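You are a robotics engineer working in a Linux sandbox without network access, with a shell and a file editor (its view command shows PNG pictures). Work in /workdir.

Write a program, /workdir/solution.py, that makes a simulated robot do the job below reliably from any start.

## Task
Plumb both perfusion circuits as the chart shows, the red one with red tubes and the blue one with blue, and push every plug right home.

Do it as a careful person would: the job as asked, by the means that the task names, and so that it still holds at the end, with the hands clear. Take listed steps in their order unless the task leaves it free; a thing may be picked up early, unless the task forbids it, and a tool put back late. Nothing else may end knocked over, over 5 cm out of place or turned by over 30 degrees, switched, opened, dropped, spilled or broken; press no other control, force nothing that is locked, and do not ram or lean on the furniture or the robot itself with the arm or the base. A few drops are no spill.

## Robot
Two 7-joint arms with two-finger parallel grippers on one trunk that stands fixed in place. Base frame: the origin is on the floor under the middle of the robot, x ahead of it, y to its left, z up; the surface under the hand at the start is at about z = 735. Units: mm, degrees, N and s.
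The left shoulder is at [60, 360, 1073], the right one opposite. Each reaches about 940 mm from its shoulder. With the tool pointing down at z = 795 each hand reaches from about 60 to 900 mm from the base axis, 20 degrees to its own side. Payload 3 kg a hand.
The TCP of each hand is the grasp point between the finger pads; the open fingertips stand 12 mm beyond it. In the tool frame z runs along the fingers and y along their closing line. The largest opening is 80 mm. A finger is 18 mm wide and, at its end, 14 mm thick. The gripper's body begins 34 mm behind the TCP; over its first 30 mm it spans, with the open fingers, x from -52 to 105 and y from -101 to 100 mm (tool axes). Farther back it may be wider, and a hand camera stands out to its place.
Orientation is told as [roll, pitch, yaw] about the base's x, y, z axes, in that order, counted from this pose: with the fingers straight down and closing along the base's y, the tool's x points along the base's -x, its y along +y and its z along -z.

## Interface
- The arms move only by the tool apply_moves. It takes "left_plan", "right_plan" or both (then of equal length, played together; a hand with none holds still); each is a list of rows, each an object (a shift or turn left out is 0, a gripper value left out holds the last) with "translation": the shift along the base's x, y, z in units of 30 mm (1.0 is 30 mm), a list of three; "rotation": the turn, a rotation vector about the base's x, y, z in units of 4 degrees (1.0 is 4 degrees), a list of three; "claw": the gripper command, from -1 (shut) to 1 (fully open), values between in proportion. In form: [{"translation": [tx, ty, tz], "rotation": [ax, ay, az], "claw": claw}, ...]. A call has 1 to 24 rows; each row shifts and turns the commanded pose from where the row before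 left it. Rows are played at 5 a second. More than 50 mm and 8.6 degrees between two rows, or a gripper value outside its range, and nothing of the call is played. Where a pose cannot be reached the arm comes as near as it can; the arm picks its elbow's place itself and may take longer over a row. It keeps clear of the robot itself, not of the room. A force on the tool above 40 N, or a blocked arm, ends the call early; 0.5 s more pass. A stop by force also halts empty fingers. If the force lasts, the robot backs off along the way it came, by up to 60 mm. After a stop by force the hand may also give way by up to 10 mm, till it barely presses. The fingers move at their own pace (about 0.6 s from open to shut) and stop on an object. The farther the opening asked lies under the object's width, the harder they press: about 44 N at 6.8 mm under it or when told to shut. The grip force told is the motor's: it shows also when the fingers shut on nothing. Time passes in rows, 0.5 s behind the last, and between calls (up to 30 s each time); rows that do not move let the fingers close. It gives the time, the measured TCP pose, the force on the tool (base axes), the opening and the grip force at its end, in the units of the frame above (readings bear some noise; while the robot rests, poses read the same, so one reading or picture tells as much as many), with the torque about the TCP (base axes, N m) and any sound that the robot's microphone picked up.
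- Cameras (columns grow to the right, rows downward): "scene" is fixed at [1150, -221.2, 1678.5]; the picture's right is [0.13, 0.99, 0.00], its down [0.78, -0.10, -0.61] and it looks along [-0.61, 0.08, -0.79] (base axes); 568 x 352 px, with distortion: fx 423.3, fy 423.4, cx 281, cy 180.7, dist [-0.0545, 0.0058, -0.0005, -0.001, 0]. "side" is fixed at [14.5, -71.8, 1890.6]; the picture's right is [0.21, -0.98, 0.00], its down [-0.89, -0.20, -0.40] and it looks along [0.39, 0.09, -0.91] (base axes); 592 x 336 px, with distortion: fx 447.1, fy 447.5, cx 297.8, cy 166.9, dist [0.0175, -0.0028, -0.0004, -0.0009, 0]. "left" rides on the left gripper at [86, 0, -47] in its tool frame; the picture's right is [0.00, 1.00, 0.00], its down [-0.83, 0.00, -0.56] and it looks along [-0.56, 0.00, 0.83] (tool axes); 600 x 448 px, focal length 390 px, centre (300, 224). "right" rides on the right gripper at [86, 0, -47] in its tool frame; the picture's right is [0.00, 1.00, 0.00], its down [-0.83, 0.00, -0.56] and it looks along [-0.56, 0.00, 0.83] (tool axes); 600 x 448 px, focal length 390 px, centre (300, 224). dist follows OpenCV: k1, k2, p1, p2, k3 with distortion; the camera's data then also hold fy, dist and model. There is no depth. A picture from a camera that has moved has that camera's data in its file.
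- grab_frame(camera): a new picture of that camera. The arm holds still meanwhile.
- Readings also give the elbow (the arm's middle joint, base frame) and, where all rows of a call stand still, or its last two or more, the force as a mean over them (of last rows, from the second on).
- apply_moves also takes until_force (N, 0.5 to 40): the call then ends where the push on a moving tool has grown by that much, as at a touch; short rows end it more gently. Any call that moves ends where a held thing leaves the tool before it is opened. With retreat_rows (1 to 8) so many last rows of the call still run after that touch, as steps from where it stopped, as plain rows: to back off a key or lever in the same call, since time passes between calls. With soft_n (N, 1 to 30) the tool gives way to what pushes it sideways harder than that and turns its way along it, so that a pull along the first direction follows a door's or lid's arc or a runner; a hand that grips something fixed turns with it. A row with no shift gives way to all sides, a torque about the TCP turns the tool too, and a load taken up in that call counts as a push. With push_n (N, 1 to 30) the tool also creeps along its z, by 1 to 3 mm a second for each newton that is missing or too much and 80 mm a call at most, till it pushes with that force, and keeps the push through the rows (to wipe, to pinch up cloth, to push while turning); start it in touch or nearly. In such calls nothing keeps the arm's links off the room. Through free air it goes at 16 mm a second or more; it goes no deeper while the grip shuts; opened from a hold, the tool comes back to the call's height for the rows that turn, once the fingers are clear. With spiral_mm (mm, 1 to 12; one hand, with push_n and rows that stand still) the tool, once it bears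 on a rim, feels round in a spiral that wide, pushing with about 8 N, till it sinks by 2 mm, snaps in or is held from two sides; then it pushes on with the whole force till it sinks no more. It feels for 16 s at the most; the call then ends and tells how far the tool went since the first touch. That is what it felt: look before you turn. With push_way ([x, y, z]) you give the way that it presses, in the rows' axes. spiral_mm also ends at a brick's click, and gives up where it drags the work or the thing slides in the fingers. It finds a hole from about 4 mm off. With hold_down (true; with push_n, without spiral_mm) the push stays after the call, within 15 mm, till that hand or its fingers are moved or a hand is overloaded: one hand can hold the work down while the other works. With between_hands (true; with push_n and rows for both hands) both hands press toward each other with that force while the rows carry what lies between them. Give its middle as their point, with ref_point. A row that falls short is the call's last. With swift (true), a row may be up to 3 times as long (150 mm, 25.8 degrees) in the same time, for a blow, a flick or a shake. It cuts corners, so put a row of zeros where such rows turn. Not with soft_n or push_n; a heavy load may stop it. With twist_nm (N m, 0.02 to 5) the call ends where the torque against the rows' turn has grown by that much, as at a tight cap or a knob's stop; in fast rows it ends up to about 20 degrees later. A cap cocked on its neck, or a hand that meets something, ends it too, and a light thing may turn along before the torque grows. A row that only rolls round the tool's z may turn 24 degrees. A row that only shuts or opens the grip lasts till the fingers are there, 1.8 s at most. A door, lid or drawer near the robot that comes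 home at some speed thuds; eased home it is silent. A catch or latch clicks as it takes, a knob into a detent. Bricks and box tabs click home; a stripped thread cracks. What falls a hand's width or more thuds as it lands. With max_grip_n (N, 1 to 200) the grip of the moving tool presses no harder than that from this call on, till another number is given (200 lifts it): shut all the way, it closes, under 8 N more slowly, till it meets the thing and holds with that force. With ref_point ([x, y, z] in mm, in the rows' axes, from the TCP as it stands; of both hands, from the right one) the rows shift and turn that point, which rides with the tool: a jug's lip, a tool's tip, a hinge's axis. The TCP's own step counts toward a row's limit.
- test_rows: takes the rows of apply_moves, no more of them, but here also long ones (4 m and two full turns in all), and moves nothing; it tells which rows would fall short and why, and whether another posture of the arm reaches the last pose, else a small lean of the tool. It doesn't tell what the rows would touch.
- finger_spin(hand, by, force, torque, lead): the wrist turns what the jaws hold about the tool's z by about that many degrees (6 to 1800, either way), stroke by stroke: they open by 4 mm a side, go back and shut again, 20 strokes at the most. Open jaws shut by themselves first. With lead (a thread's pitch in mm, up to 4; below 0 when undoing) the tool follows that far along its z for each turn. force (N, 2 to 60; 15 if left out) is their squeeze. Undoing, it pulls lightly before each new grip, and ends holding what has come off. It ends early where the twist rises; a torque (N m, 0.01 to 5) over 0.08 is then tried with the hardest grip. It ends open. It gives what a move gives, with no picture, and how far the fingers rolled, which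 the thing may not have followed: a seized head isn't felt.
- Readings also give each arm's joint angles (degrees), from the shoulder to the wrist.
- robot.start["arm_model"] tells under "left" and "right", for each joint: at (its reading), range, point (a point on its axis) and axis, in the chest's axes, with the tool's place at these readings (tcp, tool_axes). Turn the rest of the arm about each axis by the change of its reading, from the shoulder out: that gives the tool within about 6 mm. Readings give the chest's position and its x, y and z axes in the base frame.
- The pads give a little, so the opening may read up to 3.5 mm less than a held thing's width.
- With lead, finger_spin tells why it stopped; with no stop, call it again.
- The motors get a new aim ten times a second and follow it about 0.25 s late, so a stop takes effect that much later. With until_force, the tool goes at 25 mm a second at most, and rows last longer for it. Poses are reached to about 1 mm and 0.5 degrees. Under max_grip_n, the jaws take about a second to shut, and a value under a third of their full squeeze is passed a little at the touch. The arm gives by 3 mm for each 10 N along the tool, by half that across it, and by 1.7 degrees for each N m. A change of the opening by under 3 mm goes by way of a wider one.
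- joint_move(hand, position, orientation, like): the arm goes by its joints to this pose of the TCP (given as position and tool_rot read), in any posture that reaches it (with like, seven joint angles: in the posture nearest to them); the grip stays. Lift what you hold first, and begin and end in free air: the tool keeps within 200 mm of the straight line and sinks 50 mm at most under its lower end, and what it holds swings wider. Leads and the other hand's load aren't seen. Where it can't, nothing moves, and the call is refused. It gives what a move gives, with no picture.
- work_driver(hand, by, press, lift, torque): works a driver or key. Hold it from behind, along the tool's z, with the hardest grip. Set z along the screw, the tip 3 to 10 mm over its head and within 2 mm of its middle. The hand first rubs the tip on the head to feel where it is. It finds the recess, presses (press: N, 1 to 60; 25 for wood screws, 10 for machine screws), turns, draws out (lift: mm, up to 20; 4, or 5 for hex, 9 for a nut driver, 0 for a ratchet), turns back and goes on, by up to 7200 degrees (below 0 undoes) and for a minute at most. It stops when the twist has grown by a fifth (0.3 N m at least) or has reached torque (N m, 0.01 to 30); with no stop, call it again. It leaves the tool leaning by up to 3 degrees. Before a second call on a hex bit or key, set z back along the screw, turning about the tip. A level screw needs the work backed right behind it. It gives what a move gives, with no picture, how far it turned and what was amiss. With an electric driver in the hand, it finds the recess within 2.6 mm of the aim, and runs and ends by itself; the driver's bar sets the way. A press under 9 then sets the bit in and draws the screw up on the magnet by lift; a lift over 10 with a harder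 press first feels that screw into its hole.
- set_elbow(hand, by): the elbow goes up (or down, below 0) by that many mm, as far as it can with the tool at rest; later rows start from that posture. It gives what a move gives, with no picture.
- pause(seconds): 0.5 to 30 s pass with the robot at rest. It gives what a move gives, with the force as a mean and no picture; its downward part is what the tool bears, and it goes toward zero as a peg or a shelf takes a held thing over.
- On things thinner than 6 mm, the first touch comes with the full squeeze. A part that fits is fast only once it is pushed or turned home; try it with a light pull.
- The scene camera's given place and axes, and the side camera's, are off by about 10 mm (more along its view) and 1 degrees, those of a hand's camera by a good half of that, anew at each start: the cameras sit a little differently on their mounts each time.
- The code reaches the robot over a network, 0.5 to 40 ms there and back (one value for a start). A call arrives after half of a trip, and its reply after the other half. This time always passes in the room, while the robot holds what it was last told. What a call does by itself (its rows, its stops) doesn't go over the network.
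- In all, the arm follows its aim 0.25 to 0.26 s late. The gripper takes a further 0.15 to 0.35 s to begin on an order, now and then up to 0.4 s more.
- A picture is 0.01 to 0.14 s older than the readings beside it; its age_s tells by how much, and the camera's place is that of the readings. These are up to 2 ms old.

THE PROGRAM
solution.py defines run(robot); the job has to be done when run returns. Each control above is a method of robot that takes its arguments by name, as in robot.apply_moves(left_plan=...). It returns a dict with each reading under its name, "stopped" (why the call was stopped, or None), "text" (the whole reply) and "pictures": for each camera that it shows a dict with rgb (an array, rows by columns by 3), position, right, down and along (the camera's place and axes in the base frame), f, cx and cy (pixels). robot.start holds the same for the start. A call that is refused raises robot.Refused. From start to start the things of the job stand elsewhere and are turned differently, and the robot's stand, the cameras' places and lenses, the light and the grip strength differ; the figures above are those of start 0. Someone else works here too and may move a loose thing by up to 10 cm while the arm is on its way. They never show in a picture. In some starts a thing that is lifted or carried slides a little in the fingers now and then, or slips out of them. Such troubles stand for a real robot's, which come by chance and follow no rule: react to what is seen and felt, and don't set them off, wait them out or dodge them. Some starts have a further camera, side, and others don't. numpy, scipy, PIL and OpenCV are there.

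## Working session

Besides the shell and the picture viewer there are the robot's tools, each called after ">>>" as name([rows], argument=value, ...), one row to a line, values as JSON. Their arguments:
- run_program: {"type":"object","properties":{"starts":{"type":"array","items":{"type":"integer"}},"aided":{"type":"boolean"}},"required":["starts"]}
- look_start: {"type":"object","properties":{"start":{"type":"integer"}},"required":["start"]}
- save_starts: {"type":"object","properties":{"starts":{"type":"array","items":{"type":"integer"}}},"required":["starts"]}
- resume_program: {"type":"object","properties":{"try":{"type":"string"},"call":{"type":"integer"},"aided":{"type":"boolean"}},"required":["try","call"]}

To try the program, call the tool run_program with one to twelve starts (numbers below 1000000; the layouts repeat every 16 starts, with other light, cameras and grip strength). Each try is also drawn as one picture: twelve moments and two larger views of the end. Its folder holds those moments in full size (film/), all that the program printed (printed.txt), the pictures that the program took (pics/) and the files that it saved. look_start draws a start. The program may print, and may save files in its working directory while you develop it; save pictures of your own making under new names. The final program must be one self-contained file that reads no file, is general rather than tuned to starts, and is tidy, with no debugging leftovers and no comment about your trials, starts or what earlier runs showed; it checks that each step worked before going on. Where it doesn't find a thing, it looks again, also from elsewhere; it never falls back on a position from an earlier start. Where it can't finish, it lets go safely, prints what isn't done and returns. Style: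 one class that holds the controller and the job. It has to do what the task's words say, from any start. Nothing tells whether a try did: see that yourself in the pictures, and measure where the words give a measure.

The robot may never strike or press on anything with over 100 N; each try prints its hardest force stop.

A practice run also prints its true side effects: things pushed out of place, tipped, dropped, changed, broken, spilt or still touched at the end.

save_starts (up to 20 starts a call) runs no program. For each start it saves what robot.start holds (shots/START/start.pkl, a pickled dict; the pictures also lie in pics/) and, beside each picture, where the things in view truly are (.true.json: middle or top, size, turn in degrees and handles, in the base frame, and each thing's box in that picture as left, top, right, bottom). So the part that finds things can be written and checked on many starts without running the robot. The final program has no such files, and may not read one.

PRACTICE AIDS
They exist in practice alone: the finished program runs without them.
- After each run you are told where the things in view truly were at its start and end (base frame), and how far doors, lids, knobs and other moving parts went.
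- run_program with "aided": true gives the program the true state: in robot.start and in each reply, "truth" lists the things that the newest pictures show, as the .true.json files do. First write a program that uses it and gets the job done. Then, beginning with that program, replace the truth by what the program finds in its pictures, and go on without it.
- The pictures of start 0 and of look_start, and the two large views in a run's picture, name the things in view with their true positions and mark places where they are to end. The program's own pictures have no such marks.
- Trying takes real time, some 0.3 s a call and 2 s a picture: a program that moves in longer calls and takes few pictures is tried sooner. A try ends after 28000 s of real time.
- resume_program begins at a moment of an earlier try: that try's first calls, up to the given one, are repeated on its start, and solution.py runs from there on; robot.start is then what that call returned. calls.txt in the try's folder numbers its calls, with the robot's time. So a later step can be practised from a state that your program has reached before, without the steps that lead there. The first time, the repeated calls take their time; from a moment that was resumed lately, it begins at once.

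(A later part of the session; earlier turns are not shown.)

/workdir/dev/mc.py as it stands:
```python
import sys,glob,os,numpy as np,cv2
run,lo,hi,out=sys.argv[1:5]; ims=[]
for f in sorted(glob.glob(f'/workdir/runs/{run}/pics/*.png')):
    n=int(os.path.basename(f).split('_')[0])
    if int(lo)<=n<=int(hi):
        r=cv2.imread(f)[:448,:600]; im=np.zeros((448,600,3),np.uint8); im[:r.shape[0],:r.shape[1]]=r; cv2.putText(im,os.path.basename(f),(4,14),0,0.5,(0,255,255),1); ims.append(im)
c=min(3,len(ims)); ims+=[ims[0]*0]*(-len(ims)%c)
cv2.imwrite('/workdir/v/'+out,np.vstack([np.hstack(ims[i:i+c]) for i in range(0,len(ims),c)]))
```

View /workdir/runs/039_start156/film.png

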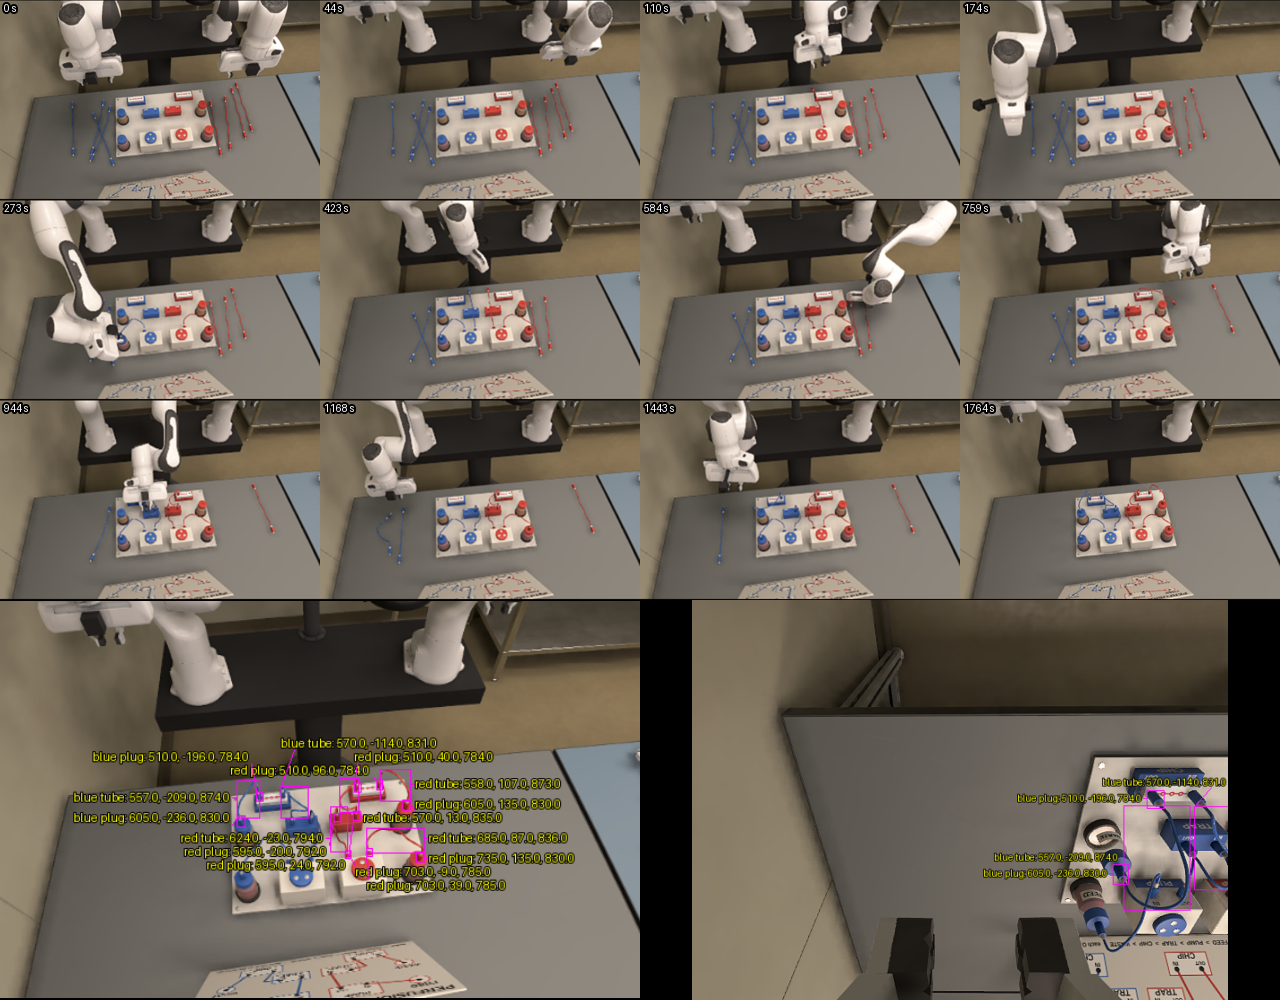

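View /workdir/v/m156a.png

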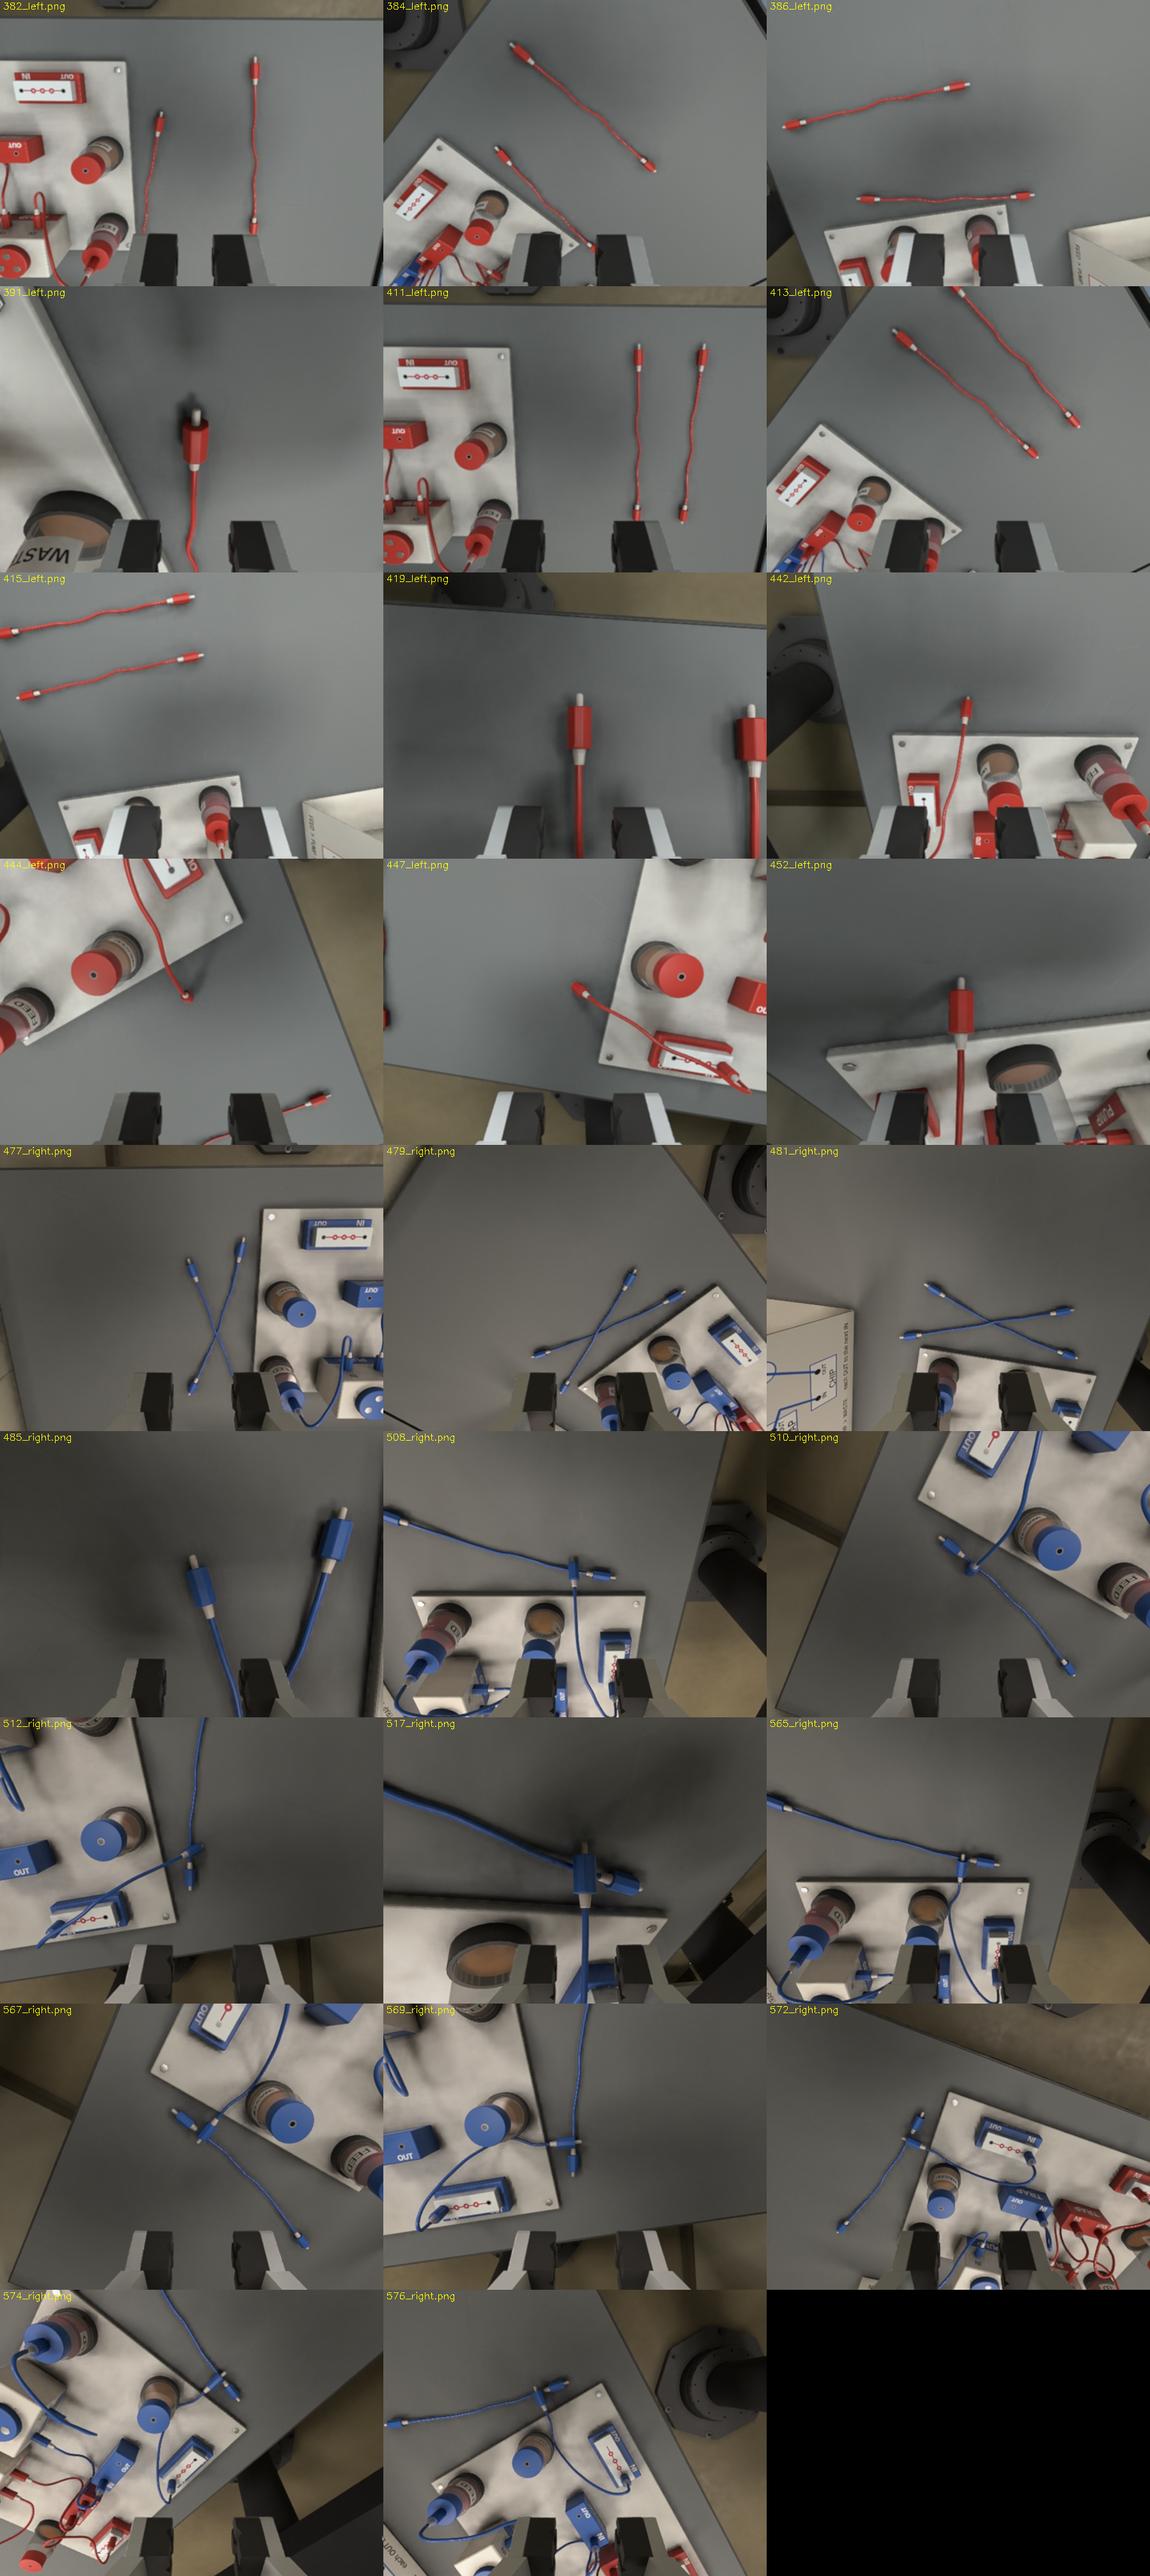

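```bash
cd /workdir && sed -n 625,665p runs/039_start151/calls.txt | tr '\n' ';'; echo; grep -n "def run" -A45 solution.py | sed -n 1,110p
```

```text
625 1114.8 s joint_move;626 1115.1 s grab_frame;627 1117.3 s joint_move;628 1117.6 s grab_frame;629 1122.4 s joint_move;630 1122.7 s grab_frame;631 1124.7 s joint_move;632 1125.0 s grab_frame;633 1126.8 s joint_move;634 1127.1 s grab_frame;635 1130.9 s joint_move;636 1131.2 s grab_frame;637 1133.3 s joint_move;638 1133.6 s grab_frame;639 1136.6 s joint_move;640 1136.9 s grab_frame;641 1138.8 s joint_move;642 1139.2 s grab_frame;643 1140.7 s joint_move;644 1141.0 s grab_frame;645 1144.4 s joint_move;
1335:def run(robot):
1336-    Plumber(robot).plumb()
```

```bash
cd /workdir && timeout 200 python3 dev/mc.py 039_start156 975 1019 m156c.png; sed -n 644,666p runs/039_start151/calls.txt | tr '\n' ';'; echo; sed -n 598,626p runs/039_start151/calls.txt | tr '\n' ';'; echo; wc -l runs/039_start151/calls.txt; ls runs/039_start151/pics | grep png | tail -45 | tr '\n' ' '; echo; sed -n 1240,1336p solution.py
```

```text
644 1141.0 s grab_frame;645 1144.4 s joint_move;
598 1068.1 s apply_moves;599 1069.2 s apply_moves;600 1070.9 s apply_moves;601 1074.1 s apply_moves;602 1075.2 s apply_moves;603 1078.4 s apply_moves;604 1082.8 s joint_move;605 1083.2 s grab_frame;606 1085.2 s joint_move;607 1085.5 s grab_frame;608 1090.1 s joint_move;609 1090.4 s grab_frame;610 1092.2 s joint_move;611 1092.5 s grab_frame;612 1094.3 s joint_move;613 1094.6 s grab_frame;614 1098.6 s joint_move;615 1098.9 s grab_frame;616 1100.7 s joint_move;617 1101.1 s grab_frame;618 1103.8 s joint_move;619 1104.1 s grab_frame;620 1106.2 s joint_move;621 1106.6 s grab_frame;622 1108.1 s joint_move;623 1108.4 s grab_frame;624 1112.4 s joint_move;625 1114.8 s joint_move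;626 1115.1 s grab_frame;
645 runs/039_start151/calls.txt
550_right.png 575_right.png 577_right.png 580_right.png 585_right.png 608_left.png 610_left.png 612_left.png 614_left.png 616_left.png 618_left.png 621_left.png 623_left.png 625_left.png 627_left.png 630_right.png 632_right.png 634_right.png 636_right.png 638_right.png 640_right.png 642_right.png 644_right.png 646_right.png 648_right.png 663_left.png 665_left.png 667_left.png 669_left.png 671_left.png 673_left.png 675_left.png 677_left.png 679_left.png 681_left.png 684_right.png 686_right.png 689_right.png 691_right.png 693_right.png 695_right.png 697_right.png 699_right.png 701_right.png 703_right.png 
    def regrasp(self, hand, port, lays=None):
        """Takes the plug that stands in this port; gives the plan and the grip."""
        self.seated.discard((hand, port))
        try:
            self.park(OTHER[hand])
            plan = self.plan_regrasp(hand, port, lays)
            if plan is None:
                raise RuntimeError("the plug in the port is out of reach")
            return plan, self.pick(hand, plan)[1]
        except RuntimeError:
            self.seated.add((hand, port))
            raise

    def unplug(self, hand, port):
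        """Draws a tube's first plug out again and lays the tube on the table, to begin anew."""
        plan, grip = self.regrasp(hand, port, self.port_lays(hand, port))
        self.carry(hand, [(None, plan.path[0]), *plan.waypoints])
        self.lower(hand, grip, self.table_lays(hand))

    def check_tail(self, hand, port, anchor):
        """Begins a tube anew if its free end lies badly, while nothing is yet in the way of doing so."""
        self.let_go(hand)
        if not self.plan_second(hand, port, anchor):
            self.unplug(hand, anchor)

    def push_home(self, hand, port):
        plan, grip = self.regrasp(hand, port)
        del self.proud[hand, port]
        self.pushed_home[hand, port] += 1
        self.insert(hand, port, plan.stance, grip)

    def attempt(self, hand, port, other, number):
        """Does the next thing that this port needs, and lets go; False if there is nothing left to try."""
        try:
            if (hand, port) in self.proud:
                self.push_home(hand, port)
            elif (hand, other) not in self.seated:
                if port not in LAYS or not self.seat_first(hand, port):
                    return port in LAYS and number == 1
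                if port == "PUMP OUT" and (hand, port) in self.seated:
                    self.check_tail(hand, other, port)
            elif len(self.grasps_tried) < 3 and (found := self.plan_second(hand, port, other)):
                self.seat_second(hand, port, *found)
            elif other in LAYS:
                self.unplug(hand, other)
        except RuntimeError as setback:
            print(f"{COLOUR[hand]} {port}: {setback}")
            with suppress(RuntimeError):
                self.put_back(hand)
        finally:
            self.let_go(hand)
        return True

    def open_steps(self):
        """The ports still to do, in their order, each with its hand and the port at the other end of its tube.

        Both pump outlets come before the traps, whose plugs would be in the way; a hand does one tube at a time.
        """
        steps = []
        for link in LINKS:
            ends = (link, link[::-1])
            if link[0] == "PUMP OUT":
                steps += [(hand, *end) for end in ends for hand in SIDE]
            else:
                steps += [(hand, *end) for hand in SIDE for end in ends]
        steps = [step for step in steps if step[:2] not in self.seated or step[:2] in self.proud]
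        begun = {step for step in steps if (step[0], step[2]) in self.seated or step[:2] in self.proud}
        return sorted(steps, key=lambda step: step not in begun and step[0] in {hand for hand, _, _ in begun})

    def work(self):
        """Attempts the first open step till none is left; inspects the rig at the end and when a plug pops out."""
        attempts = Counter()
        while steps := [step for step in self.open_steps() if attempts[step] < ATTEMPTS]:
            attempts[steps[0]] += 1
            if not self.attempt(*steps[0], attempts[steps[0]]):
                attempts[steps[0]] = ATTEMPTS
            if "pop" in self.heard or all(attempts[step] >= ATTEMPTS for step in self.open_steps()):
                self.heard.clear()
                for hand in SIDE:
                    with suppress(RuntimeError):
                        self.inspect(hand)

    def plumb(self):
        try:
            self.survey()
            self.work()
        except RuntimeError as reason:
            print(f"Stopped: {reason}")
        for hand in SIDE:
            with suppress(RuntimeError):
                self.park(hand)
        undone = [f"{COLOUR[hand]} {port}" for hand, port, _ in self.open_steps()]
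        print("Not done: " + ", ".join(undone) if undone else "Both circuits are plumbed and every plug is home.")


def run(robot):
    Plumber(robot).plumb()
```

View /workdir/v/m156c.png

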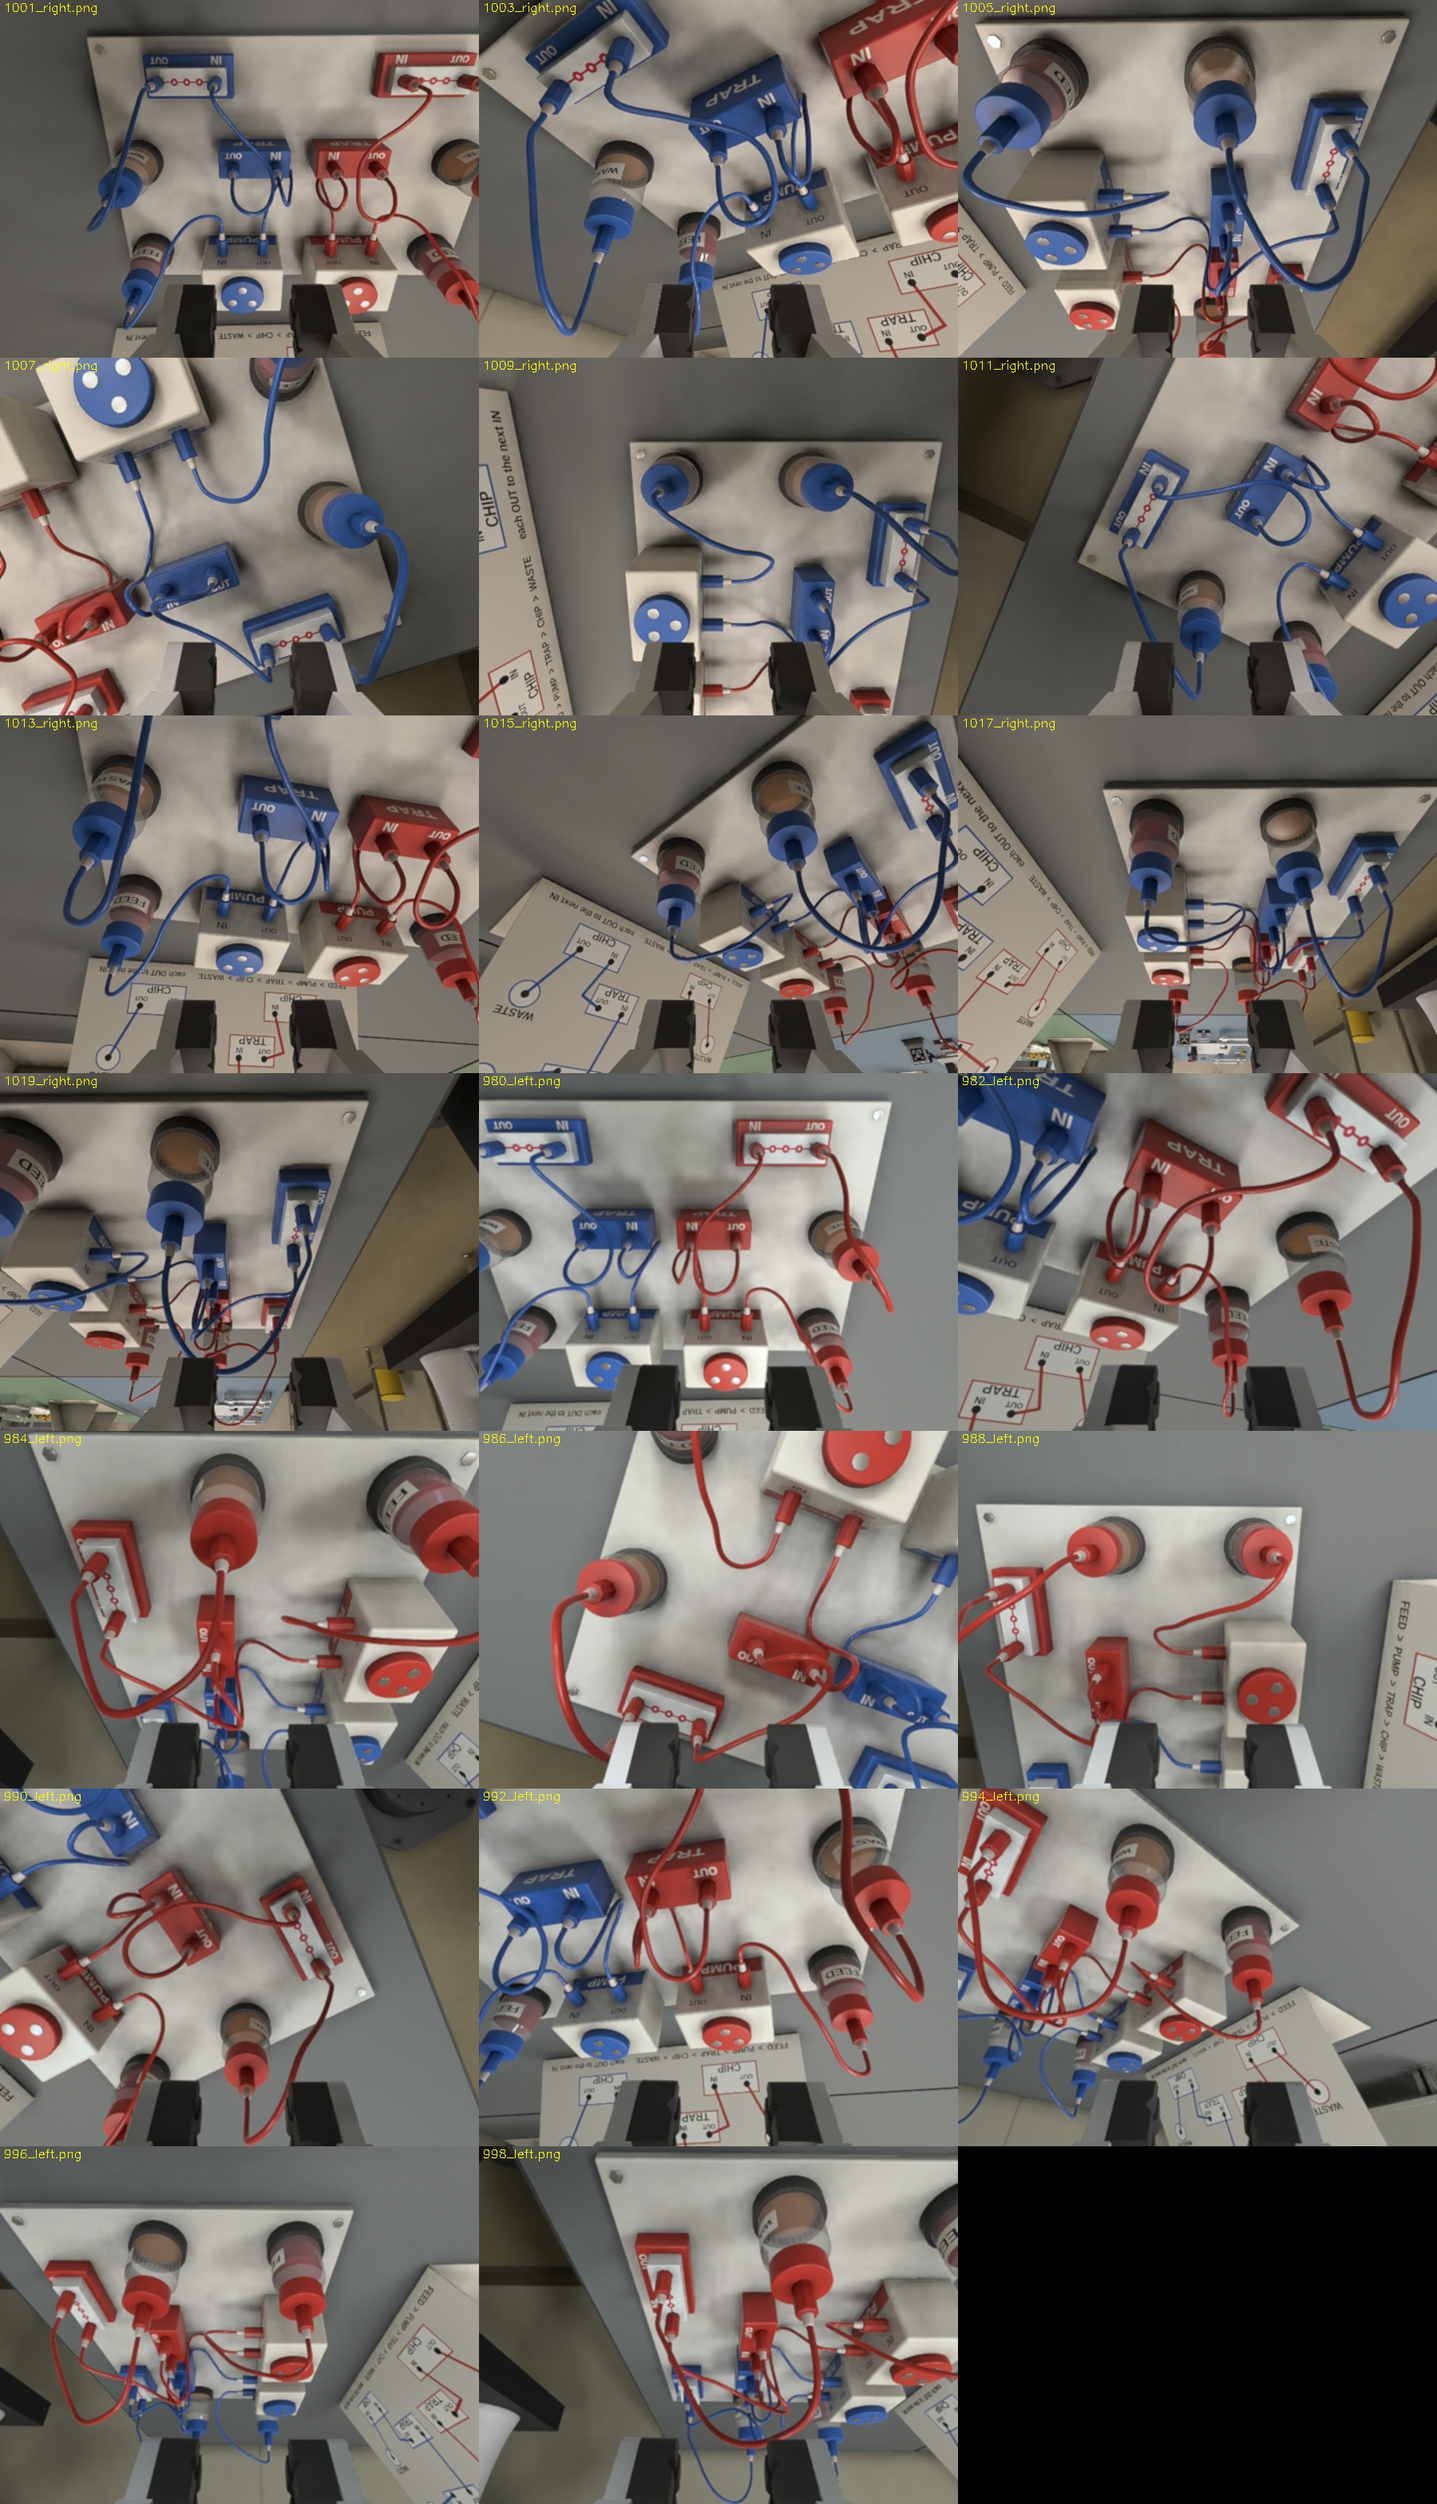

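```bash
cd /workdir && sed -n 584,605p runs/039_start151/calls.txt | tr '\n' ';'; echo; for d in runs/03[789]_*; do cmp -s $d/solution.py solution.py && echo -n "same " || echo -n "DIFF "; done; echo; python3 -m py_compile solution.py && echo ok
```

```text
584 1046.2 s joint_move;585 1046.5 s grab_frame;586 1049.3 s joint_move;587 1049.7 s grab_frame;588 1051.5 s joint_move;589 1051.9 s grab_frame;590 1053.4 s joint_move;591 1053.8 s grab_frame;592 1057.1 s joint_move;593 1057.9 s apply_moves;594 1060.1 s joint_move;595 1062.3 s joint_move;596 1064.4 s apply_moves;597 1065.6 s apply_moves;598 1068.1 s apply_moves;599 1069.2 s apply_moves;600 1070.9 s apply_moves;601 1074.1 s apply_moves;602 1075.2 s apply_moves;603 1078.4 s apply_moves;604 1082.8 s joint_move;605 1083.2 s grab_frame;
same same same same same same same same same same same same same same same same 
ok
```

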